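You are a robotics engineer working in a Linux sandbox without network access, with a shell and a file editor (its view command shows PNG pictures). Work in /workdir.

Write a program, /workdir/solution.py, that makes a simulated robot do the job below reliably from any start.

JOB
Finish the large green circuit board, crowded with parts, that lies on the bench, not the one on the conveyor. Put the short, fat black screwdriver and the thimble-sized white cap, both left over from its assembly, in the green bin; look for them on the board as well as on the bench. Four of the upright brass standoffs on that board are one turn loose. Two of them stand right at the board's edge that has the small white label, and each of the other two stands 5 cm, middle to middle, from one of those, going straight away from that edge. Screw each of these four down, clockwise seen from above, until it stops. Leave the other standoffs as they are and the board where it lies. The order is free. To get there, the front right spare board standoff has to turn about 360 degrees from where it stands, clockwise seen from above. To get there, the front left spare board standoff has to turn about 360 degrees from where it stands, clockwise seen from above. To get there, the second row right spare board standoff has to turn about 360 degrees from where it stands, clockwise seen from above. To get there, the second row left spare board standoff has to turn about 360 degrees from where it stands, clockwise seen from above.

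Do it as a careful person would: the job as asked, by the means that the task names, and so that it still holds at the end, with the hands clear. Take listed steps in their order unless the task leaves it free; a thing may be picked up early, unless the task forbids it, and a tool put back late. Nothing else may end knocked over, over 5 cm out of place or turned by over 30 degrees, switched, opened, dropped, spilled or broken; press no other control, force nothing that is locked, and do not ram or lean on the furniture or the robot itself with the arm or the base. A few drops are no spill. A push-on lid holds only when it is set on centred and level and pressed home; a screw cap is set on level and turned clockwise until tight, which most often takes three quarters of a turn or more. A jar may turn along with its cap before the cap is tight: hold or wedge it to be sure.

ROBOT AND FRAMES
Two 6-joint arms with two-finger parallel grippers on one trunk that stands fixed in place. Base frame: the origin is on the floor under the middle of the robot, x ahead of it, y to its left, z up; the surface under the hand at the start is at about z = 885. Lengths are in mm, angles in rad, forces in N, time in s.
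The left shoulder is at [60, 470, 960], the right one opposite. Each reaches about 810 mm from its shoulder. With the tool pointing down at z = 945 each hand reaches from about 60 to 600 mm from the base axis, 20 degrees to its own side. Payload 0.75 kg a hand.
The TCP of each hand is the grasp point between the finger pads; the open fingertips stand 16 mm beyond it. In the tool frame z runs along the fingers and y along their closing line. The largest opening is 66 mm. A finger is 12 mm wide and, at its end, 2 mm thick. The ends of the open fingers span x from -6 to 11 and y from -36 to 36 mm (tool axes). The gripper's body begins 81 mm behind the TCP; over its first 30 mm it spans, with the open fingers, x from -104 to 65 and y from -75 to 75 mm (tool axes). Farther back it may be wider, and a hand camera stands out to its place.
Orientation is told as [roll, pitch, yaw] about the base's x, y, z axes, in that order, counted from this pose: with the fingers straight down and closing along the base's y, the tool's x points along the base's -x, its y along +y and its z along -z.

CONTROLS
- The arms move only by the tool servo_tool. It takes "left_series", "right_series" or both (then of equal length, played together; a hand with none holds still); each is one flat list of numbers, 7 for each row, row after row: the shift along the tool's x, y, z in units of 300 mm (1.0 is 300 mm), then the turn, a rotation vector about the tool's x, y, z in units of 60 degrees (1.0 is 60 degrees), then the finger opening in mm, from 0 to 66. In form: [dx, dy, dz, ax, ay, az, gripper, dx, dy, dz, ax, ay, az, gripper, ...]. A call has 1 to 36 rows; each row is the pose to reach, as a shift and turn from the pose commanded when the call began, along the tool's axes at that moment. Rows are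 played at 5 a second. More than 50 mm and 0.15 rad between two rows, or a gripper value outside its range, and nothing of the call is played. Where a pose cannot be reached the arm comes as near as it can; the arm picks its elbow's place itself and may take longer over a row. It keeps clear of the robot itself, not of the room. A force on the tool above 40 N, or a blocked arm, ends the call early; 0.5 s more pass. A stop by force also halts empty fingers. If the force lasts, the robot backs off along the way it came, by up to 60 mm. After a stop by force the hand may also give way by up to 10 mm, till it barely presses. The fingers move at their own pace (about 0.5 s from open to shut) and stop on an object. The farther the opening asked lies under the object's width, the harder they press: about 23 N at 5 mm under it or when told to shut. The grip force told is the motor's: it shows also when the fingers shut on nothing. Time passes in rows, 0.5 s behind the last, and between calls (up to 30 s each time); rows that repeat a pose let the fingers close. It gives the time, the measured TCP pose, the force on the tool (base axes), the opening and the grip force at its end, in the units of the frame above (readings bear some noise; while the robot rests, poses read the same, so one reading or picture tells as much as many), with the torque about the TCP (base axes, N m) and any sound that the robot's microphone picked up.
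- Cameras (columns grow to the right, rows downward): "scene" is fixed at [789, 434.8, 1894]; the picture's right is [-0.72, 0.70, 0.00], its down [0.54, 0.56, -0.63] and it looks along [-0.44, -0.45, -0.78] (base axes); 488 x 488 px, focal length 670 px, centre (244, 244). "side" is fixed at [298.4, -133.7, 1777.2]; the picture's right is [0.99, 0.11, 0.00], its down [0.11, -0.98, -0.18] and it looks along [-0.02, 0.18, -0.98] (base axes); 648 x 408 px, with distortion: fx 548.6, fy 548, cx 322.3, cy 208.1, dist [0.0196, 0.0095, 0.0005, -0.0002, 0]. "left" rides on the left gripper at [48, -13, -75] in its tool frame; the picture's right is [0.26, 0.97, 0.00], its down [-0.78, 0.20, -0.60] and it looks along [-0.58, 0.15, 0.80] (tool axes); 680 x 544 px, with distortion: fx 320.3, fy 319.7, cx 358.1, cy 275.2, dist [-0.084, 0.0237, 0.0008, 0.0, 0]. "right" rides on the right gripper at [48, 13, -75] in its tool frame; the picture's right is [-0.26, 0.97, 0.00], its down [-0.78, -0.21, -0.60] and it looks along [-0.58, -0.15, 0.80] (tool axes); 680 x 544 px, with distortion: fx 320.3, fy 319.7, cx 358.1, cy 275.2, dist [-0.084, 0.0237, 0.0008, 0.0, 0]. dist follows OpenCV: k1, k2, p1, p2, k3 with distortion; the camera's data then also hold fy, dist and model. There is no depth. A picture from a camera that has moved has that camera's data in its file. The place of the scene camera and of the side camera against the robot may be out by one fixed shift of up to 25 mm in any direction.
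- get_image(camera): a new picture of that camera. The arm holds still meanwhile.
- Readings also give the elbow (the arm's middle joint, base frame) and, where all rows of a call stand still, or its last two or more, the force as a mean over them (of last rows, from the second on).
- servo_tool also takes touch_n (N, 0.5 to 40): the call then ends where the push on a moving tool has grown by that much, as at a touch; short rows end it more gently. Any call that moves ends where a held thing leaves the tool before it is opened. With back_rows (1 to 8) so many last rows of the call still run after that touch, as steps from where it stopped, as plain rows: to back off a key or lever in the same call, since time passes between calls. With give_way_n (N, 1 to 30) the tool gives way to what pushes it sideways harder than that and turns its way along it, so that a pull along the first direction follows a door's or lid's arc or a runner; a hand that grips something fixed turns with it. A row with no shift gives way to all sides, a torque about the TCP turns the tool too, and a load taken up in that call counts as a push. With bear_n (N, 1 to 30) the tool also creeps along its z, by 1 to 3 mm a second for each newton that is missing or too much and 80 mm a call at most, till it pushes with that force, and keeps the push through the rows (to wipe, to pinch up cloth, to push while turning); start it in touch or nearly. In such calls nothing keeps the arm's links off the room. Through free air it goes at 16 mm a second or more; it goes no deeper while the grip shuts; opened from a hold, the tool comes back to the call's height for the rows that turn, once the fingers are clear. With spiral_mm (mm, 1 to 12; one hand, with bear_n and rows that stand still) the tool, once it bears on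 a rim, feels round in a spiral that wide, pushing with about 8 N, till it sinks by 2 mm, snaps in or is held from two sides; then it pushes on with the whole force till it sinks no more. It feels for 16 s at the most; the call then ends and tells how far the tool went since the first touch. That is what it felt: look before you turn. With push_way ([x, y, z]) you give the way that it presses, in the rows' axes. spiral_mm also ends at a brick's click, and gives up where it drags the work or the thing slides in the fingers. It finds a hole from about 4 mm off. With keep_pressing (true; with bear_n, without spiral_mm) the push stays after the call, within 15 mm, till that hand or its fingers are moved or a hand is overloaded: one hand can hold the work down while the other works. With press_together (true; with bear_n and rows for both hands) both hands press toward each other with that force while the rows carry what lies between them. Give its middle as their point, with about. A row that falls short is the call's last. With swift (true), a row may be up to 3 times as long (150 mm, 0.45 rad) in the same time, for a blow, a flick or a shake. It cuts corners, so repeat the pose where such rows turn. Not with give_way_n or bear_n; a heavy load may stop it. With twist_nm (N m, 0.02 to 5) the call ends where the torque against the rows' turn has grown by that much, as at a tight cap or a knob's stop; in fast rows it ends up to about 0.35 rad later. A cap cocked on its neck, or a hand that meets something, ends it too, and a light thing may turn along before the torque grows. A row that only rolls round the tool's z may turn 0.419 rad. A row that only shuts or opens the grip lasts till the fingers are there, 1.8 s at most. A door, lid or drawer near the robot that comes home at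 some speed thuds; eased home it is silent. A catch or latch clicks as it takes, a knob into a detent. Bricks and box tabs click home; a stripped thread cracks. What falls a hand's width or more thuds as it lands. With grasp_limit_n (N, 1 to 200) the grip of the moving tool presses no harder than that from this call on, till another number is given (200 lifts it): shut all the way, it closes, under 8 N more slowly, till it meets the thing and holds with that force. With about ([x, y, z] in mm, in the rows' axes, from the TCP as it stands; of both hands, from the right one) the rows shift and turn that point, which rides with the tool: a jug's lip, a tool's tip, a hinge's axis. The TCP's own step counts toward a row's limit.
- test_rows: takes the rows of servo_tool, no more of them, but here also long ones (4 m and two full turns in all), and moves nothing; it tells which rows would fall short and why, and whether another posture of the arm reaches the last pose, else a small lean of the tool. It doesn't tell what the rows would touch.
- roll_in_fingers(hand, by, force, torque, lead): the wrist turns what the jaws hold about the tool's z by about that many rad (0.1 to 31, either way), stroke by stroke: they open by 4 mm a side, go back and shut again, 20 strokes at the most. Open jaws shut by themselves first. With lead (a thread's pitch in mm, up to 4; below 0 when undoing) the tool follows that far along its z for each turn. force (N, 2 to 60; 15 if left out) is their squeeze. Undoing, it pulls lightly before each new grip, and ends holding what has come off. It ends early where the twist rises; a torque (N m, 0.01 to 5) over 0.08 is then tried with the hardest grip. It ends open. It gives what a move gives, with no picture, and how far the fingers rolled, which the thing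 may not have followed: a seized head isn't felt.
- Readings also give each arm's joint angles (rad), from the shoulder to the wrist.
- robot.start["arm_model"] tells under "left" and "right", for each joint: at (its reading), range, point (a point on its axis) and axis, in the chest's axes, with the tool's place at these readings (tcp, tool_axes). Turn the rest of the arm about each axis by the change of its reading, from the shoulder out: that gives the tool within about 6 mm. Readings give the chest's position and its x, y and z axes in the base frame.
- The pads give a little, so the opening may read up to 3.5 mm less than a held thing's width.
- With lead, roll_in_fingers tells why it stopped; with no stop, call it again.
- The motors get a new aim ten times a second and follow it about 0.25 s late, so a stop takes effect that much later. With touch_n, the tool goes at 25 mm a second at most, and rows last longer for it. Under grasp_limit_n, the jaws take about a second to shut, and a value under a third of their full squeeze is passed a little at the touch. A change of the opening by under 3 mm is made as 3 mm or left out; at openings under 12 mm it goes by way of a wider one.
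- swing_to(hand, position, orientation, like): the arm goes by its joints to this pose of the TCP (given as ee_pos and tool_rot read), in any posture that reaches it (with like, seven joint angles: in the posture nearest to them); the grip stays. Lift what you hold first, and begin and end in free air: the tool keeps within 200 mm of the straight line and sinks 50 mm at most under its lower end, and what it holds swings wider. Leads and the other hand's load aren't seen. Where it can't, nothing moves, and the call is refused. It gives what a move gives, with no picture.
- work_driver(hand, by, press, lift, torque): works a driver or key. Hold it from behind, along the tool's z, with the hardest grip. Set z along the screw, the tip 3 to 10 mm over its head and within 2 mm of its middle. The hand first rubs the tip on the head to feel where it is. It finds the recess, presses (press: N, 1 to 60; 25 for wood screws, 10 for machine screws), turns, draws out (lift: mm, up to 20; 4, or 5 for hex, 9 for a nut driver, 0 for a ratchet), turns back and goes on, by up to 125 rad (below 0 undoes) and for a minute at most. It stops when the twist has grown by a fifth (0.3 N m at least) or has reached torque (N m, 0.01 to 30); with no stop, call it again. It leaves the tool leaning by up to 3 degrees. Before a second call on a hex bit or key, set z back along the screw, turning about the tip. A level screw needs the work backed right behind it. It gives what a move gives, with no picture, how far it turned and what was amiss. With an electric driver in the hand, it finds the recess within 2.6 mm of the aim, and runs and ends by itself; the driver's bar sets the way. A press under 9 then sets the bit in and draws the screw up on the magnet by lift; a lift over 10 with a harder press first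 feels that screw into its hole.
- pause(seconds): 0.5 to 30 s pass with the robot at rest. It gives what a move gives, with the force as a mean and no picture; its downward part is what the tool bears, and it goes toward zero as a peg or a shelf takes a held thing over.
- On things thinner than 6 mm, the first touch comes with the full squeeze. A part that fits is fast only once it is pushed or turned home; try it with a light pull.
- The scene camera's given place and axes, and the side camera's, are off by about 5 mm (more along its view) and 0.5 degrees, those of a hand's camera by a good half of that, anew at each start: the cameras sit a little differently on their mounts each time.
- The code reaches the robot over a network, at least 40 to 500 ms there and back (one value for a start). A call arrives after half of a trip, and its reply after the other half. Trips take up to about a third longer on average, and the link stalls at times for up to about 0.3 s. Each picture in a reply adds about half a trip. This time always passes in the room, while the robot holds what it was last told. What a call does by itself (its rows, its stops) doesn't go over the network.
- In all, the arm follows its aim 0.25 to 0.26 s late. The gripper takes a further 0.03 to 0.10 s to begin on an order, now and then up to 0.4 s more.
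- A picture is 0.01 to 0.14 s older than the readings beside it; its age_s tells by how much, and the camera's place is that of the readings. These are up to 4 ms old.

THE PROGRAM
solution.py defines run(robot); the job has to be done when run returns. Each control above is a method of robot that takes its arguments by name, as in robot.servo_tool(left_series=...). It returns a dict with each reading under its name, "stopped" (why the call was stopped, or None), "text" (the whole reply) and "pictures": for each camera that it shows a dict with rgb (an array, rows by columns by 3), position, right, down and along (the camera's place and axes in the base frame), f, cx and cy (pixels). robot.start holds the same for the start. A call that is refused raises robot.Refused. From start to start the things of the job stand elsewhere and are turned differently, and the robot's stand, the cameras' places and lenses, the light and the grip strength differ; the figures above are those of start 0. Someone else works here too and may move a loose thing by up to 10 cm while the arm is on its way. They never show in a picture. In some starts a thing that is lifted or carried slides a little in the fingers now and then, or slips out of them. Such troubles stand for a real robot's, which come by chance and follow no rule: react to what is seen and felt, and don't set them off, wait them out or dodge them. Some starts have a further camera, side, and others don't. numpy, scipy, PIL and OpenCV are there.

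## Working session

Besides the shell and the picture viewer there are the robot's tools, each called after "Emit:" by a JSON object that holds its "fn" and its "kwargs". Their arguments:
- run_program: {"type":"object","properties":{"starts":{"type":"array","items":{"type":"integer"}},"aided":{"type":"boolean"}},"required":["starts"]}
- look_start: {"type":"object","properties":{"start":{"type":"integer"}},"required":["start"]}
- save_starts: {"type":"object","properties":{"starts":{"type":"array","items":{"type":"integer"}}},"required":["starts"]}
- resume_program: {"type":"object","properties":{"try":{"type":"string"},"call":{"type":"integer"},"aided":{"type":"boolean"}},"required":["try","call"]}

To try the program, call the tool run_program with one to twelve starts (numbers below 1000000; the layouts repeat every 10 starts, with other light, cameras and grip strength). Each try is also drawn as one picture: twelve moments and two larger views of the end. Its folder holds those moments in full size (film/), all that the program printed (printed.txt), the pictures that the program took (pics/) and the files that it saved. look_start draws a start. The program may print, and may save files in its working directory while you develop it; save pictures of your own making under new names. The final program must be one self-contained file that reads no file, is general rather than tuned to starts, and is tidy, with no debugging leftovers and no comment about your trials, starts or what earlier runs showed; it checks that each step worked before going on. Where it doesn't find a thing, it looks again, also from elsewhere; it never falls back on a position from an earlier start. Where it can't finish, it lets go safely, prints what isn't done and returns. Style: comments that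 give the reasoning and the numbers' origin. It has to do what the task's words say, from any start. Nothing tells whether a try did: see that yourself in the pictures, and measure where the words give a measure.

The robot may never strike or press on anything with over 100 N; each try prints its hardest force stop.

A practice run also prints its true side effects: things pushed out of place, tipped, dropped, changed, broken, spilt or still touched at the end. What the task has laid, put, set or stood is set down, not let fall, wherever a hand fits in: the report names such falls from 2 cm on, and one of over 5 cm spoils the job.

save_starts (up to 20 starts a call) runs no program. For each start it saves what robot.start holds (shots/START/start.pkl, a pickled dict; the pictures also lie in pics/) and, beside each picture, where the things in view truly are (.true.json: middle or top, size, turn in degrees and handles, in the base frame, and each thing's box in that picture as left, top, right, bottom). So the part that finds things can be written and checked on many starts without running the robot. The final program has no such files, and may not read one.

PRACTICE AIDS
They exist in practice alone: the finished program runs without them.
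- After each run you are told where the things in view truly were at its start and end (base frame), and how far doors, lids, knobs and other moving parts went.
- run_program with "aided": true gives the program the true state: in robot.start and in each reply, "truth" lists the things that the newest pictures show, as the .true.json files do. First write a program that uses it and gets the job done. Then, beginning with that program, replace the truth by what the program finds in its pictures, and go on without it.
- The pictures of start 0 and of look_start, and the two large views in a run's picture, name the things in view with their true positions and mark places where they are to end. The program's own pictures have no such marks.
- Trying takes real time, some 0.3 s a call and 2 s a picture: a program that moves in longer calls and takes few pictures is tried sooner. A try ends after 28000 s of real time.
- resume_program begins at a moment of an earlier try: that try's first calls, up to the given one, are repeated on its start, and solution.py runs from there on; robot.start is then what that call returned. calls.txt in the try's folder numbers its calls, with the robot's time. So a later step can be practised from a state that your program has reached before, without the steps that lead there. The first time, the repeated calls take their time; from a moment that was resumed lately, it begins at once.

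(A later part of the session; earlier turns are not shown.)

```bash
cd /workdir; ls; wc -l src/*.py; cat mk.sh; cat src/a_geom.py
```

```text
__pycache__
dev
mk.sh
pics
runs
shots
solution.py
src
start0
v
  101 src/a_geom.py
  116 src/b_board.py
  289 src/c_arm.py
  244 src/d_things.py
   98 src/e_plan.py
  388 src/f_job.py
 1236 total
#!/bin/bash
# mk.sh        -> final ; mk.sh dev [truth kinds]
cd /workdir; cat src/*.py > dev/lib.py
if [ "$1" = dev ]; then cat src/*.py dev/hook.py > solution.py; shift; for k in "$@"; do echo "USE_TRUTH.add('$k')" >> solution.py; done; else cat src/*.py > solution.py; fi
python -m py_compile solution.py && wc -l solution.py
import contextlib
import copy
import itertools

import cv2
import numpy as np
from scipy.optimize import least_squares
from scipy.spatial.transform import Rotation

BENCH = 885.0
UP = np.array([0.0, 0.0, 1.0])
DOWN = np.diag([-1.0, 1.0, -1.0])
TIP = 16.5
OPEN = 66.0
REACH = 600.0

BOARD_HALF = np.array([128.0, 114.0])
STANDOFF_TOP = BENCH + 32.5
STANDOFFS = np.array([
    [-119.0, -107.8], [-116.0, 47.0], [-66.0, -106.3], [-66.0, 52.0], [-89.0, -36.1],
    [-15.6, 49.9], [-12.0, -36.1], [-24.0, 108.0], [17.0, 108.0], [102.0, -107.8], [98.9, 43.2]])


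class Trouble(Exception):
    """A step did not work and could not be mended on the spot."""


def turn(vector):
    return cv2.Rodrigues(np.asarray(vector, float))[0]


def turn_vector(matrix):
    return Rotation.from_matrix(matrix).as_rotvec()


def heading(angle):
    return np.array([np.cos(angle), np.sin(angle), 0.0])


def norm(v):
    return np.linalg.norm(v, axis=-1)


def grid(centre, half, step, z):
    t = np.arange(-half, half + step / 2, step)
    x, y = np.meshgrid(centre[0] + t, centre[1] + t, indexing="ij")
    return np.dstack([x, y, np.full_like(x, z)])


class Place:
    """Where something lies on the bench and how it is turned."""

    def __init__(self, xy, yaw=0.0, score=0.0):
        self.xy, self.yaw, self.score = np.array(xy[:2], float), float(yaw), float(score)

    def world(self, points):
        return np.asarray(points, float) @ turn(UP * self.yaw).T + [*self.xy, 0.0]

    def local(self, points):
        return (np.asarray(points, float) - [*self.xy, 0.0]) @ turn(UP * self.yaw)


class View:
    def __init__(self, picture):
        self.K = np.array([[picture["f"], 0, picture["cx"]], [0, picture["fy"], picture["cy"]], [0, 0, 1.0]])
        self.dist = np.array(picture["dist"], float)
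        axes = np.column_stack([picture["right"], picture["down"], picture["along"]])
        self.R = Rotation.from_matrix(axes).as_matrix()
        self.c = np.array(picture["position"], float)
        self.rgb = picture["rgb"].astype(np.float32)
        pixels = self.rgb[::4, ::4].reshape(-1, 3)
        high, low = pixels.max(1), pixels.min(1)
        pale = pixels[(low >= 0.7 * high) & (low >= 0.6 * np.percentile(low, 97))]
        self.image = self.rgb / np.maximum(np.median(pale if len(pale) else pixels, 0), 1.0)

    def project(self, points):
        cam = (np.asarray(points, float) - self.c) @ self.R
        depth = np.maximum(cam[..., 2], 1e-3)
        x, y = cam[..., 0] / depth, cam[..., 1] / depth
        r2 = np.minimum(x * x + y * y, 4.0)
        k1, k2, p1, p2, k3 = self.dist
        gain = 1 + r2 * (k1 + r2 * (k2 + r2 * k3))
        u = x * gain + 2 * p1 * x * y + p2 * (r2 + 2 * x * x)
        v = y * gain + 2 * p2 * x * y + p1 * (r2 + 2 * y * y)
        return np.stack([self.K[0, 0] * u + self.K[0, 2], self.K[1, 1] * v + self.K[1, 2]], -1)

    def on_plane(self, pixels, z):
        pixels = np.asarray(pixels, float).reshape(-1, 1, 2)
        flat = cv2.undistortPointsIter(pixels, self.K, self.dist, None, None, (3, 20, 1e-4))[:, 0]
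        rays = np.column_stack([flat, np.ones(len(flat))]) @ self.R.T
        return self.c + rays * ((z - self.c[2]) / np.minimum(rays[:, 2], -1e-3))[:, None]


def sample(image, pixels, how=cv2.INTER_LINEAR):
    pixels = np.clip(pixels, -9, 9999).astype(np.float32)
    return cv2.remap(image, pixels[..., 0], pixels[..., 1], how)


def shifted(image, rows, columns):
    return cv2.warpAffine(image, np.float32([[1, 0, -columns], [0, 1, -rows]]), image.shape[1::-1])
```

```bash
cd /workdir; cat src/c_arm.py; cat src/e_plan.py
```

```text
JOINTS = [0, 1, 3, 4, 5, 6]
WRIST = 200.0
CALIBRATION_SPREAD = np.r_[0.1, 0.015, 0.02, 0.06, 0.04, 0.06, 50, 50, 5, 4, 4, 5, 0.005, 0.005, 0.005]


def attitude(yaw, pitch=0.0, bank=0.0):
    return turn(UP * yaw) @ turn([bank, 0, 0]) @ turn([0, -pitch, 0]) @ DOWN


def finger_outline(width):
    points, ahead = [], []
    for side in (-1, 1):
        near = np.array([8.3, side * (width / 2 + 0.15), TIP])
        far = near - [10.0, 0, 0]
        for start, way, steps, sense in (
                (near, np.array([-1.0, 0, 0]), np.linspace(1.5, 8.5, 8), 1),
                (far, np.array([-0.15, 0, -1]), np.linspace(2, 7, 4), 1),
                (near + [0, side * 1.5, 0], np.array([0.2, side * 0.43, -1]), np.linspace(2, 18, 10), -1)):
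            points += [start + t * way for t in steps]
            ahead += [start + (t + 0.01 * sense * side) * way for t in steps]
    return np.array(points), np.array(ahead)


class Arm:
    def __init__(self, robot, side):
        self.robot, self.side, self.state = robot, side, robot.start
        model = robot.start["arm_model"][side]
        chest, origin = np.array(robot.start["chest axes"]).T, np.array(robot.start["chest position"])
        self.q0 = np.array(model["at"])[JOINTS]
        self.limits = np.array(model["range"])[JOINTS]
        self.pivots = np.array(model["point"])[JOINTS] @ chest.T + origin
        self.axes = np.array(model["axis"])[JOINTS] @ chest.T
        self.axes /= norm(self.axes)[:, None]
        self.p0 = chest @ model["tcp"] + origin
        self.R0 = Rotation.from_matrix(chest @ np.array(model["tool_axes"]).T).as_matrix()
        self.start_view = View(robot.start["pictures"][side])
        self.mount_R = self.R0.T @ self.start_view.R
        self.mount_c = self.R0.T @ (self.start_view.c - self.p0)
        self.outward = np.sign(self.pivots[1, 1])
        self.q, self.aim, self.grip = self.q0.copy(), self.q0.copy(), OPEN
        self.errors = np.zeros(15)
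        self.prior, self.spread = np.zeros(15), CALIBRATION_SPREAD.copy()
        self.sightings, self.hidden, self.parked = [], None, False
        self.extra_lag = np.zeros((2, 6))

    # ---- kinematics

    def chain(self, q):
        R, t, axes, pivots = np.eye(3), np.zeros(3), [], []
        for axis, pivot, angle in zip(self.axes, self.pivots, q - self.q0):
            axes.append(R @ axis)
            pivots.append(R @ pivot + t)
            step = turn(axis * angle)
            R, t = R @ step, t + R @ (pivot - step @ pivot)
        p = R @ self.p0 + t
        return p, R @ self.R0, np.vstack([np.cross(axes, p - pivots).T, np.transpose(axes)])

    def unchain(self, p, R, q):
        weight = np.r_[[1 / 300] * 3, [1.0] * 3]
        for _ in range(40):
            p1, R1, jacobian = self.chain(q)
            error = np.r_[p - p1, turn_vector(R @ R1.T)] * weight
            if norm(error) < 1e-5:
                return q
            jacobian = jacobian * weight[:, None]
            step = np.linalg.solve(jacobian.T @ jacobian + 1e-4 * np.eye(6), jacobian.T @ error)
            q = q + step * min(1.0, 0.5 / max(np.abs(step).max(), 1e-9))
        return None

    def pose(self, q=None):
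        p, R, _ = self.chain((self.q if q is None else q) + self.errors[:6])
        return p + self.errors[6:9], R

    def shoulder(self):
        return self.pivots[1] + self.errors[6:9]

    def stretch(self, p, R):
        return norm(p - WRIST * R[..., 2] - self.shoulder())

    def joints_for(self, p, R, seed=None):
        if seed is None:
            out = p[:2] - self.shoulder()[:2]
            seed = np.array([-self.outward * np.arctan2(out[1], out[0]), 0.3, 1.2, 0, 1.6, 0])
            seed[5] = turn_vector(self.pose(seed)[1].T @ R)[2] * np.sign(self.axes[5] @ self.R0[:, 2])
        q = self.unchain(p - self.errors[6:9], R, seed + self.errors[:6])
        if q is None:
            return None
        q = q - self.errors[:6]
        inside = np.all((q > self.limits[:, 0] + 0.05) & (q < self.limits[:, 1] - 0.05))
        return q if inside else None

    def softness(self, q):
        p, R = self.pose(q)
        radius = norm((p - WRIST * R[:, 2] - self.shoulder())[:2])
        sag = np.array([0, -0.049 * radius, -7.0, 0, 0, 0])
        friction = np.array([2.7, 4 + 0.033 * radius, 7.5, 2.6, 3.8, 2.8])
        backward, forward = self.extra_lag
        return sag / 1000 + (forward + backward) / 2, np.maximum(friction / 1000 + (forward - backward) / 2, 0.001)

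    # ---- motion

    def reading(self, name):
        return np.array(self.state[f"{self.side}_{name}"])

    def call(self, control, **arguments):
        try:
            self.state = getattr(self.robot, control)(**arguments)
        except self.robot.Refused as refusal:
            raise Trouble(f"the robot refused a move of the {self.side} arm: {refusal}") from refusal
        R = Rotation.from_euler("xyz", self.reading("tool_rot")).as_matrix() @ DOWN
        q = self.reading("joint angles")[JOINTS]
        exact = self.unchain(self.reading("ee_pos"), R, q)
        self.q = q if exact is None else exact
        return self.state["stopped"]

    def command(self, aims, **options):
        p0, R0, _ = self.chain(self.aim)
        rows = []
        for last, aim in zip([self.aim, *aims], aims):
            (p1, R1, _), (p2, R2, _) = self.chain(last), self.chain(aim)
            parts = 1 + int(max(norm(p2 - p1) / 45, norm(turn_vector(R1.T @ R2)) / 0.145))
            for part in range(parts):
                p, R, _ = self.chain(last + (aim - last) * (part + 1) / parts)
                rows += [*(R0.T @ (p - p0) / 300), *(turn_vector(R0.T @ R) / (np.pi / 3)), self.grip]
        stopped = self.call("servo_tool", **{f"{self.side}_series": [float(x) for x in rows]}, **options)
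        sag, friction = self.softness(self.q)
        self.aim = self.q + np.clip(0, sag - friction, sag + friction) if stopped else aims[-1]
        return stopped

    def follow(self, path):
        sag, friction = self.softness(self.q)
        lead, start, aims = np.clip((self.aim - self.q - sag) / friction, -1.6, 1.6), self.q, []
        held = start
        for q in path:
            moving, way = np.abs(q - held) > 0.001, np.sign(q - held)
            lead = np.where(moving & (way * lead < 0.6), way, lead)
            held = np.where(moving, q, held)
            sag, friction = self.softness(q)
            aims.append(q + sag + lead * friction)
        stopped = self.command(aims + aims[-1:])
        if not stopped:
            way = np.sign(lead) * (held != start)
            surplus = self.aim - self.q - sag - way * friction
            self.extra_lag = np.clip(self.extra_lag + 0.5 * surplus * [way < 0, way > 0], -0.015, 0.015)
        return stopped

    def move(self, p, R=None, step=25.0):
        start, start_R = self.pose()
        p, R = np.asarray(p, float), start_R if R is None else R
        goal = self.joints_for(p, R)
        if goal is None:
            raise Trouble(f"the {self.side} hand cannot reach {np.round(p)}")
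        swing = max(norm(turn_vector(start_R.T @ R)), abs(goal[5] - self.q[5]))
        count = int(np.ceil(max(norm(p - start) / step, swing / 0.08, 1)))
        path = []
        for s in np.arange(1, count + 1) / count:
            q = self.q + s * (goal - self.q)
            straight = self.joints_for(start + s * (p - start), self.pose(q)[1], q)
            path.append(q if straight is None else straight)
        self.parked = False
        for first in range(0, count, 30):
            stopped = self.follow(path[first:first + 30])
            if stopped:
                self.relax()
                raise Trouble(f"the {self.side} arm was {stopped}")

    def relax(self):
        self.command([self.q + self.softness(self.q)[0]])

    def ease_down(self, p, R, tolerance=1.2):
        for height in (12.0, 4.0):
            if self.pose()[0][2] > p[2] + height + 2:
                self.move(p + height * UP, R, step=8.0)
        for _ in range(4):
            self.move(p, R, step=4.0)
            if norm(self.pose()[0] - p) < tolerance:
                break
        self.relax()
        return self.pose()[0] - p

    def fingers(self, width, force=200.0):
        self.grip = float(width)
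        self.command([self.aim] * 2, grasp_limit_n=force)
        return self.opening()

    def opening(self):
        return float(self.reading("grip_width"))

    def roll(self, angle):
        count = int(np.ceil(abs(angle) / 0.14))
        way = np.eye(6)[5] * np.sign(self.axes[5] @ self.R0[:, 2])
        stopped = self.command([self.aim + way * angle * (i + 1) / count for i in range(count)])
        if stopped:
            self.relax()
        return stopped

    def rest_place(self):
        return self.pivots[1] + [200, -130 * self.outward, 130]

    def wake(self):
        p = self.rest_place()
        self.call("swing_to", hand=self.side, position=p.tolist(), orientation=[0.0, 0.0, 0.0])
        self.aim, self.parked = self.unchain(p, DOWN, self.q), True

    def within_reach(self, p, R):
        wrist = p - WRIST * R[:, 2] - self.shoulder()
        allowed = np.sqrt(max(REACH ** 2 - wrist[2] ** 2, 0.0))
        return p - wrist * [1, 1, 0] * max(0.0, 1 - allowed / norm(wrist[:2]))

    def rise(self, z):
        p, R = self.pose()
        if p[2] < z - 3:
            self.move(self.within_reach(np.append(p[:2], z), R), R, step=12.0)

    def travel(self, p, R):
        here, here_R = self.pose()
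        near = norm((p - here)[:2]) < 15 and norm(turn_vector(here_R.T @ R)) < 0.3
        if not near:
            self.rise(BENCH + 90)
            if p[2] < BENCH + 87:
                self.move(self.within_reach(np.append(p[:2], BENCH + 90), R), R)
        self.move(p, R)

    def park(self):
        if not self.parked:
            self.travel(self.rest_place(), DOWN)
            self.parked = True

    # ---- the hand's camera

    def place_camera(self, view):
        p, R = self.pose(view.q)
        view.c = p + R @ (self.mount_c + self.errors[9:12])
        view.R = R @ turn(self.errors[12:]) @ self.mount_R

    def look(self):
        view = View(self.robot.get_image(camera=self.side)["pictures"][self.side])
        R = view.R @ self.mount_R.T
        q = self.unchain(view.c - R @ self.mount_c, R, self.q)
        view.q = self.q = self.q if q is None else q
        view.arm = self
        self.place_camera(view)
        return view

    def vantage(self, point, distance, roll, lean, back):
        out = point[:2] - self.shoulder()[:2]
        bearing = np.arctan2(out[1], out[0])
        for lean in np.arange(lean, 1.05, 0.05):
            R = attitude(bearing, lean) @ turn([0, 0, -roll])
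            p = point - R @ [-back, 0, distance]
            if self.stretch(p, R) < REACH - 25 and self.joints_for(p, R) is not None:
                return p, R
        raise Trouble(f"the {self.side} hand cannot look at {np.round(point)}")

    def calibrate(self):
        def misfit(errors):
            self.errors = errors
            parts = [(errors - self.prior) / self.spread]
            for view, points, pixels in self.sightings:
                self.place_camera(view)
                parts.append((view.project(points) - pixels).ravel() / 0.7)
            return np.concatenate(parts)

        misfit(least_squares(misfit, self.errors, x_scale=self.spread, loss="cauchy", f_scale=2.5).x)
        return [norm(view.project(points) - pixels) for view, points, pixels in self.sightings]

    def find_fingers(self, views):
        grey = cv2.GaussianBlur(np.max([view.image.mean(2) for view in views], 0), (0, 0), 0.7)
        view = copy.copy(views[0])
        view.R, view.c = self.mount_R, self.mount_c
        points, ahead = finger_outline(self.opening())
        along = view.project(ahead) - view.project(points)
        outward = along[:, ::-1] * [-1, 1] / norm(along)[:, None]
        shift = np.zeros(3)
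        for reach, step, gap in ((13.0, 1.0, 3.0), (1.5, 0.15, 1.2)):
            t = np.arange(-reach, reach + step / 2, step)
            shifts = shift + np.array(list(itertools.product(t, t, t)))
            pixels = view.project(points - shifts[:, None])
            outer, inner = (np.minimum(sample(grey, pixels + s * gap * outward), 1.0) for s in (1, -1))
            contrast = (outer - inner).mean(1)
            shift = shifts[contrast.argmax()]
        if contrast.max() > 0.25:
            self.prior[9:12], self.spread[9:12] = shift, [0.3, 0.3, 0.5]
            self.errors[9:12] = shift
        dark = cv2.morphologyEx((grey < 0.45).astype(np.uint8), cv2.MORPH_OPEN, np.ones((5, 5)))
        _, labels, stats, _ = cv2.connectedComponentsWithStats(dark)
        self.hidden = cv2.dilate(dark * (stats[labels, cv2.CC_STAT_AREA] > 5000), np.ones((7, 7))) > 0


def hand_points(width):
    points = [[x, side * y, TIP - back]
              for back in range(0, 61, 5)
              for x in (-1.7 - 0.15 * back, 3.3, 8.3 + 0.2 * back)
              for y in (width / 2, width / 2 + 1.5 + 0.43 * back) for side in (-1, 1)]
    points += [[x, y, -81] for x in np.linspace(-104, 65, 8) for y in np.linspace(-75, 75, 7)]
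    points += [[x, y, -70] for x in (35, 62) for y in (-30, 0, 30)]
    return np.array(points)


def boxes_at(place, boxes):
    return [[*place.world([(u0 + u1) / 2, (v0 + v1) / 2, 0])[:2], place.yaw, (u1 - u0) / 2, (v1 - v0) / 2, BENCH + top]
            for u0, u1, v0, v1, top in boxes]


def clearances(points, boxes):
    x, y, yaw, half_u, half_v, top = np.transpose(boxes)
    offset = ((points[:, :1] - x) + 1j * (points[:, 1:2] - y)) * np.exp(-1j * yaw)
    beyond = np.stack([np.abs(offset.real) - half_u, np.abs(offset.imag) - half_v, points[:, 2:] - top], -1)
    return (norm(np.maximum(beyond, 0)) + np.minimum(beyond.max(-1), 0)).min(1)


PITCHES = np.radians(np.arange(0, 43, 3))
BANKS = np.radians([0, -4, 4, -9, 9, -14, 14])
RELEASE = 8.0


class Grip:
    def __init__(self, thing, place, floor, p, R, width):
        self.thing, self.source, self.width = thing, (p, R), width
        self.pad = (place.world(thing.hold) + floor * UP - p) @ R * [1, 0, 1]
        self.body = (place.world(thing.balls[:, :3]) - place.world(thing.hold)) @ R + self.pad
        self.axis, self.up = heading(place.yaw) @ R, UP @ R
        self.middle = (self.body[0] + self.body[-1] + (thing.balls[-1, 3] - thing.balls[0, 3]) * self.axis) / 2

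    def laid(self, p, R):
        axis = R @ self.axis
        return Place(p + R @ self.pad - self.thing.hold[0] * axis, np.arctan2(axis[1], axis[0]))

    def tilt(self, R):
        if self.thing.round:
            return np.arccos(np.clip((R @ self.up)[..., 2], -1, 1))
        return np.abs(np.arcsin((R @ self.axis)[..., 2]))


def attitudes(yaws, thing):
    angles = np.array(list(itertools.product(yaws, BANKS[:1] if thing.round else BANKS, PITCHES)))
    return angles, Rotation.from_euler("ZXY", angles * [1, 1, -1]).as_matrix() @ DOWN


def choose(arm, costs, positions, turns, points, boxes, room, radii=0.0):
    stretch = arm.stretch(positions, turns)
    costs = np.where(stretch < REACH - 5, costs + 0.015 * np.maximum(stretch - (REACH - 25), 0), np.inf)
    best, limit, boxes = None, 10.0, np.array(boxes)
    for i in np.argsort(costs):
        if costs[i] >= limit:
            break
        p, R = positions[i], turns[i]
        lift, placed = arm.within_reach(p + 50 * UP, R) - p, points @ R.T + p
        low = placed[:, 2] < BIN_RIM + room + 15
        margins = np.broadcast_to(radii, low.shape)[low]
        gap = room
        for share in (0, 0.3, 0.6):
            gap = (clearances(placed[low] + share * lift, boxes) - margins).min(initial=gap)
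            cost = costs[i] + 0.05 * (room - gap) + 0.1 * max(3.0 - gap, 0.0)
            if gap < -3 or cost >= limit:
                break
        else:
            q = arm.joints_for(p, R)
            if q is not None and abs(q[5]) < 2.8:
                best, limit = (cost, p, R), cost
    return best


def plan_grasp(arm, thing, place, floor, boxes, room=10.0):
    yaws = np.radians(np.arange(0, 360, 15)) if thing.round else [place.yaw, place.yaw + np.pi]
    angles, turns = (np.concatenate([part] * len(thing.bites)) for part in attitudes(yaws, thing))
    bites = np.repeat(thing.bites, len(angles) // len(thing.bites))
    hand, hold = hand_points(thing.opening), place.world(thing.hold) + floor * UP
    positions = hold - 3.3 * turns[:, :, 0] - (TIP - bites[:, None]) * turns[:, :, 2]
    positions[:, 2] = np.maximum(positions[:, 2], floor + 1.5 - (turns[:, 2] @ hand.T).min(1))
    out = hold - arm.shoulder()
    costs = angles[:, 2] + 2 * np.abs(angles[:, 1]) + 0.1 * (1 - np.cos(angles[:, 0] - np.arctan2(out[1], out[0])))
    return choose(arm, costs + 0.03 * (bites.max() - bites), positions, turns, hand, boxes, room)


def plan_release(arm, grip, spot, yaws, floor, boxes):
    thing, hand = grip.thing, hand_points(grip.width + RELEASE)
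    angles, turns = attitudes(yaws, thing)
    positions = np.append(spot[:2], 0) - turns @ grip.middle
    lowest = np.minimum((turns[:, 2] @ grip.body.T - thing.balls[:, 3]).min(1), (turns[:, 2] @ hand.T).min(1))
    positions[:, 2] = floor + 1.0 - lowest
    tilt = grip.tilt(turns)
    costs = 0.5 * angles[:, 2] + 2 * np.abs(angles[:, 1]) + 1.1 * tilt + 10 * (tilt > 0.4)
    radii = np.r_[np.zeros(len(hand)), thing.balls[:, 3]]
    return choose(arm, costs, positions, turns, np.vstack([hand, grip.body]), boxes, 12.0, radii)
```

```bash
cd /workdir; cat src/f_job.py
```

```text
LOOSE = {"front right": (0, 90), "second row right": (2, 90), "front left": (1, 75), "second row left": (3, -100)}
STROKE = np.radians(60)
HOLD = np.array([1.2, 0.0, 11.0])
CARRY = BIN_RIM + 12.0


class Job:
    def __init__(self, robot):
        self.left, self.right = self.arms = Arm(robot, "left"), Arm(robot, "right")
        self.board = self.bin = None
        self.places, self.views, self.strokes = {}, [], dict.fromkeys(LOOSE, 0)
        self.touched, self.retry, self.undone = set(), 0, []

    # ---- looking

    def nearest(self, point):
        return min(self.arms, key=lambda arm: norm(point[:2] - arm.shoulder()[:2]))

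    def other(self, arm):
        return self.left if arm is self.right else self.right

    def look(self, arm):
        return arm.look()

    def look_at(self, arm, point, distance, roll=0.0, lean=0.0, back=0.0):
        self.other(arm).park()
        roll += 0.25 * self.retry * (-1) ** self.retry
        arm.travel(*arm.vantage(np.append(point[:2], BENCH + 20), distance, roll, lean, back))
        if arm.grip != OPEN:
            arm.fingers(OPEN)
        self.views.append(self.look(arm))
        return self.views[-1]

    def sweep(self, arms):
        for roll, distance in ((0.0, 230), (0.9, 170)):
            for arm in arms:
                for x, y in ((330, 220), (330, 60), (470, 80), (470, 250), (360, 400)):
                    yield self.look_at(arm, np.array([x, y * arm.outward]), distance, roll * arm.outward)

    def find_board(self):
        starts = [arm.start_view for arm in self.arms if self.board is None]
        for view in itertools.chain(starts, self.sweep(self.arms)):
            match = recognise_board(view)
            if match:
                self.board = match[0]
                return
        raise Trouble("the circuit board was not found")

    def check_board(self):
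        view = self.look_at(self.nearest(self.board.xy), self.board.xy, 200, back=35)
        match = recognise_board(view)
        if match:
            self.board = (follow_board(view, match[0]) or match)[0]

    def calibrate(self, arm):
        views, side, arm.sightings = [], arm.outward, []
        stations = [((-40, 0), 170, 0.0, 0.2), ((-50, 0), 140, 1.0, 0.1), ((-60, -30), 110, -0.7, 0.0),
                    ((-40, 200), 190, 0.6, 0.0), ((0, 20), 120, 0.3, 0.6),
                    ((-70, 40), 200, -0.4, 0.0), ((0, 60), 200, 1.3, 0.3), ((-90, 0), 130, 0.4, 0.3)]
        for (u, v), distance, roll, lean in stations:
            view = self.look_at(arm, self.board.world([u, v * side, 0]), distance, roll * side, lean)
            views.append(view)
            tops = standoff_tops(self.board)
            if arm.sightings:
                which, pixels = pair_up(view, tops, find_rings(view, self.board.xy, 160), 6.0)
            else:
                _, which, pixels = recognise_board(view) or (None, [], None)
            if len(which):
                arm.sightings.append((view, tops[which], pixels))
                arm.calibrate()
            if len(views) < 5 or not arm.sightings:
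                continue
            arm.find_fingers(views)
            arm.sightings = [(view, points[miss < 2.5], pixels[miss < 2.5])
                             for (view, points, pixels), miss in zip(arm.sightings, arm.calibrate())]
            counts = [len(miss) for miss in arm.calibrate()]
            if sum(count >= 3 for count in counts) >= 3 and sum(counts) >= 15:
                for view in self.views:
                    view.arm.place_camera(view)
                return
        raise Trouble(f"the {arm.side} hand's camera could not be calibrated on the board")

    def survey(self):
        for arm in self.arms:
            arm.wake()
        self.find_board()
        for arm in self.arms:
            self.calibrate(arm)

    # ---- standoffs

    def sight_standoff(self, arm, index):
        view = self.look(arm)
        self.board, top = follow_board(view, self.board, index) or (self.board, None)
        return view, top

    def straddle(self, arm, index, yaw):
        top = standoff_tops(self.board)[index]
        out = top - arm.shoulder()
        R = attitude(self.board.yaw + yaw)
        while arm.stretch(top - R @ HOLD, R) > REACH - 12 and R[2, 2] < -0.9:
            R = turn(0.01 * np.cross(out, UP) / norm(out[:2])) @ R
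        for _ in range(60):
            if arm.joints_for(top, R) is None:
                R = R @ turn([0, 0, 0.05])
        arm.travel(top - 45 * R[:, 2], R)
        arm.fingers(14.0)
        arm.ease_down(top - 27 * R[:, 2], R)
        _, top = self.sight_standoff(arm, index)
        if top is None:
            arm.rise(BENCH + 90)
            self.survey()
            raise Trouble("the standoff was not where it should be")
        arm.ease_down(top - R @ HOLD, R)
        _, closer = self.sight_standoff(arm, index)
        return (top if closer is None else closer) - R @ HOLD, R

    def stroke(self, arm, goal, R, angle):
        off = arm.pose()[0] - goal
        if norm(off[:2]) > 1.3 or not -1.5 < off[2] < 2.0:
            arm.ease_down(goal, R, 1.0)
        held = 5.0 < arm.fingers(0.0, 15.0) < 9.0 and not arm.roll(angle) and 5.0 < arm.opening() < 9.0
        arm.fingers(14.0)
        if not held:
            raise Trouble("the standoff was not held through the stroke")
        arm.roll(turn_vector(arm.pose(arm.aim)[1].T @ R)[2])

    def screw_down(self, name):
        def stripes():
            view, top = self.sight_standoff(arm, index)
            return facet_stripes(view, goal + R @ HOLD if top is None else top)

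        index, yaw = LOOSE[name]
        arm = self.nearest(standoff_tops(self.board)[index])
        self.other(arm).park()
        goal, R = self.straddle(arm, index, np.radians(yaw) + STROKE / 2)
        while self.strokes[name] < 7:
            self.stroke(arm, goal, R, STROKE)
            self.strokes[name] += 1
        after = stripes()
        for _ in range(5):
            self.stroke(arm, goal, R, STROKE / 2)
            before, after = after, stripes()
            if stripes_alike(before, after) > 0.87:
                break
        else:
            self.undone.append(f"the {name} standoff was turned well past one turn, but its stop could not be seen")
        arm.rise(STANDOFF_TOP + 45)

    # ---- loose things

    def floor(self, point):
        point = np.append(point[:2], 0)
        if self.in_bin(point):
            return BIN_FLOOR
        return BENCH + (2.0 if np.all(np.abs(self.board.local(point)[:2]) < BOARD_HALF) else 0.0)

    def reachable(self, points):
        return np.min([norm(points[..., :2] - arm.shoulder()[:2]) for arm in self.arms], 0) < 740

    def in_bin(self, points):
        return self.bin is not None and bool(np.all(np.abs(self.bin.local(points)[..., :2]) < BIN_FLOOR_HALF + 3))

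    def obstacles(self, but):
        boxes = boxes_at(self.board, BOARD_PARTS) + boxes_at(self.bin, BIN_WALLS)
        for thing, place in self.places.items():
            if thing is not but:
                boxes += boxes_at(place, thing.boxes())
        return boxes

    def search(self, spot, last, distance, sure):
        def look(xy, distance, roll=0.0):
            arm = self.nearest(xy)
            return spot(self.look_at(arm, xy, distance, roll * arm.outward, back=0.35 * (distance - 100)), self)

        def leads():
            if last is not None:
                yield last
                yield look(last.xy, 230, 0.5)
            seen = [found for found in (spot(view, self) for view in self.views[-16:]) if found]
            yield from sorted(seen, key=lambda found: -found.score)
            for view in self.sweep(self.arms[::-1]):
                yield spot(view, self)

        tried = []
        for lead in leads():
            while lead:
                visits = sum(norm(lead.xy - xy) < 25 for xy in tried)
                if visits > 1:
                    break
                tried.append(lead.xy)
                lead = look(lead.xy, distance, 0.8 * visits)
                if lead and lead.score > sure and norm(lead.xy - tried[-1]) < 40:
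                    return lead
        return None

    def find_bin(self):
        found = self.search(spot_bin, self.bin, 210, 0.45)
        if found is None:
            raise Trouble("the green bin was not found")
        self.bin = found

    def find(self, thing):
        place = self.search(thing.spot, self.places.get(thing), 120, 0.42)
        if place is None:
            raise Trouble(f"the {thing.name} was not found")
        self.places[thing] = place
        return place

    def grasp_for(self, arm, thing):
        place = self.places[thing]
        return plan_grasp(arm, thing, place, self.floor(place.xy), self.obstacles(thing))

    def holds(self, arm, thing):
        return thing.width[0] < arm.opening() < thing.width[1]

    def pick(self, arm, thing):
        self.other(arm).park()
        for _ in range(4):
            plan = self.grasp_for(arm, thing)
            if plan is None:
                raise Trouble(f"the {thing.name} is out of the {arm.side} hand's reach")
            _, p, R = plan
            arm.travel(arm.within_reach(p + 75 * UP, R), R)
            if arm.grip != OPEN:
                arm.fingers(OPEN)
            arm.move(arm.within_reach(p + 55 * UP, R), R)
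            view = self.look(arm)
            self.board = (follow_board(view, self.board) or [self.board])[0]
            expected, place = self.places[thing], thing.spot(view, self)
            if place is None:
                raise Trouble(f"the {thing.name} is no longer where it was")
            self.places[thing] = place
            if norm(place.xy - expected.xy) < 8 and (thing.round or np.cos(place.yaw - expected.yaw) > 0.95):
                break
        else:
            raise Trouble(f"the {thing.name} does not keep its place")
        _, p, R = self.grasp_for(arm, thing) or plan
        arm.fingers(thing.opening)
        self.touched.add(thing)
        arm.move(arm.within_reach(p + 36 * UP, R), R)
        arm.ease_down(p, R)
        arm.fingers(0.0, thing.force)
        if not self.holds(arm, thing):
            raise Trouble(f"the fingers missed the {thing.name}")
        return Grip(thing, place, self.floor(place.xy), *arm.pose(), arm.opening())

    def carry(self, arm, grip, p, R):
        z = CARRY - min(-TIP, *((grip.body @ way[2] - grip.thing.balls[:, 3]).min() for way in (R, arm.pose()[1])))
        arm.rise(z)
        arm.move(arm.within_reach(np.append(p[:2], z), R), R, step=15.0)
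        if not self.holds(arm, grip.thing):
            raise Trouble(f"the {grip.thing.name} slipped out of the fingers")

    def set_down(self, arm, grip, p, R):
        self.places[grip.thing] = grip.laid(p, R)
        arm.ease_down(p, R, 2.0)
        arm.fingers(min(arm.opening() + RELEASE, OPEN))
        arm.rise(BIN_RIM + 35)

    def bin_spot(self, arm, grip):
        thing, boxes, plans = grip.thing, self.obstacles(grip.thing), []
        for u, v in itertools.product(range(-52, 53, 8), range(-24, 25, 12)) if thing.round else ((-17, 0), (17, 0)):
            yaws = self.bin.yaw + np.arange(0, 2 * np.pi, np.pi / 6 if thing.round else np.pi)
            plans.append(plan_release(arm, grip, self.bin.world([u, v, 0]), yaws, BIN_FLOOR, boxes))
        return min(filter(None, plans), key=lambda plan: plan[0], default=None)

    def free_bench(self, points):
        free = np.zeros(points.shape[:2], bool)
        for view in self.views:
            colour = sample(view.image, view.project(points))
            free |= (colour.min(2) > 0.6) & (colour.min(2) > 0.82 * colour.max(2))
        return free

    def relay_spot(self, giver, taker, grip):
        thing, boxes = grip.thing, self.obstacles(grip.thing)
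        step, points = 4.0, grid([400, 0], 300, 4.0, BENCH)
        room = step * cv2.distanceTransform(self.free_bench(points).astype(np.uint8), cv2.DIST_L2, 3)
        options = []
        for spot in points[::3, ::3][room[::3, ::3] > 28]:
            far = [norm((spot - arm.shoulder())[:2]) for arm in (giver, taker)]
            if far[0] < 705 and far[1] < 650:
                options.append((max(far[0] - 540, 0) + max(far[1] - 540, 0), spot))
        best = None
        for _, spot in sorted(options, key=lambda option: option[0])[:80]:
            out = spot - giver.shoulder()
            for yaw in np.arctan2(out[1], out[0]) + np.radians([0, -25, 25, -50, 50]):
                plan = plan_release(giver, grip, spot, [yaw], BENCH, boxes)
                if plan is None or (best and plan[0] >= best[0]):
                    continue
                cost, p, R = plan
                place = grip.laid(p, R)
                cells = np.round((place.world(thing.balls[:, :3])[:, :2] - points[0, 0, :2]) / step).astype(int)
                margin = (room[tuple(np.clip(cells, 0, len(room) - 1).T)] - thing.balls[:, 3]).min()
                take = plan_grasp(taker, thing, place, BENCH, boxes, 25.0) if margin > 8 else None
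                if take:
                    cost += take[0] + 0.02 * max(25 - margin, 0)
                    if best is None or cost < best[0]:
                        best = cost, p, R
        return best

    def picker(self, taker, thing):
        giver, place = self.other(taker), self.places[thing]
        direct, helped = self.grasp_for(taker, thing), self.grasp_for(giver, thing)
        if direct and helped and helped[0] + 0.3 < direct[0]:
            grip = Grip(thing, place, self.floor(place.xy), *helped[1:], thing.opening - RELEASE)
            relay = self.relay_spot(giver, taker, grip)
            if relay and helped[0] + relay[0] + 0.3 < direct[0]:
                return giver
        return taker if direct else giver

    def bring(self, arm, taker, grip):
        plan = self.bin_spot(arm, grip) if arm is taker else None
        to_bin = plan is not None
        plan = plan or self.relay_spot(arm, taker, grip)
        if plan is None:
            raise Trouble(f"there is no room to set the {grip.thing.name} down")
        self.carry(arm, grip, *plan[1:])
        if to_bin:
            seen = spot_bin(self.look(arm), self)
            if seen is None or norm(seen.xy - self.bin.xy) > 9:
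                raise Trouble("the bin is no longer where it was")
        self.set_down(arm, grip, *plan[1:])

    def stow(self, thing):
        if self.retry:
            self.check_board()
        for trips in itertools.count():
            self.find_bin()
            if self.in_bin(self.find(thing).world(thing.balls[:, :3])):
                return
            if trips == 3:
                raise Trouble(f"the {thing.name} does not come to lie in the bin")
            taker = self.nearest(self.bin.xy)
            arm = self.picker(taker, thing)
            grip = self.pick(arm, thing)
            try:
                self.bring(arm, taker, grip)
            except Trouble:
                if arm.grip == 0 and self.holds(arm, thing):
                    self.carry(arm, grip, *grip.source)
                    self.set_down(arm, grip, *grip.source)
                else:
                    self.places[thing] = grip.laid(*arm.pose())
                raise

    def let_go(self):
        for arm in self.arms:
            if arm.grip == 0:
                arm.fingers(min(arm.opening() + RELEASE, OPEN))
            arm.rise(BIN_RIM + 35)

    def withdraw(self):
        for arm in self.arms:
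            arm.park()

    def attempt(self, task, step, *arguments, tries=5):
        for self.retry in range(tries):
            try:
                if self.retry:
                    self.let_go()
                step(*arguments)
                return True
            except Trouble as trouble:
                reason = trouble
                self.noted(trouble)
        if task:
            self.undone.append(f"could not {task}: {reason}")
        with contextlib.suppress(Trouble):
            self.let_go()
        return False

    def noted(self, trouble):
        print('   TROUBLE', trouble)


def run(robot):
    job = Job(robot)
    if job.attempt("begin the job", job.survey):
        for name in LOOSE:
            job.attempt(f"screw down the {name} standoff", job.screw_down, name)
        job.attempt(None, job.find, CAP, tries=1)
        for thing in (SCREWDRIVER, CAP):
            job.attempt(f"put the {thing.name} in the bin", job.stow, thing)
    job.attempt("take the hands clear", job.withdraw)
    print("\n".join(job.undone) or "All four standoffs are tight; the screwdriver and the cap are in the bin.")
```

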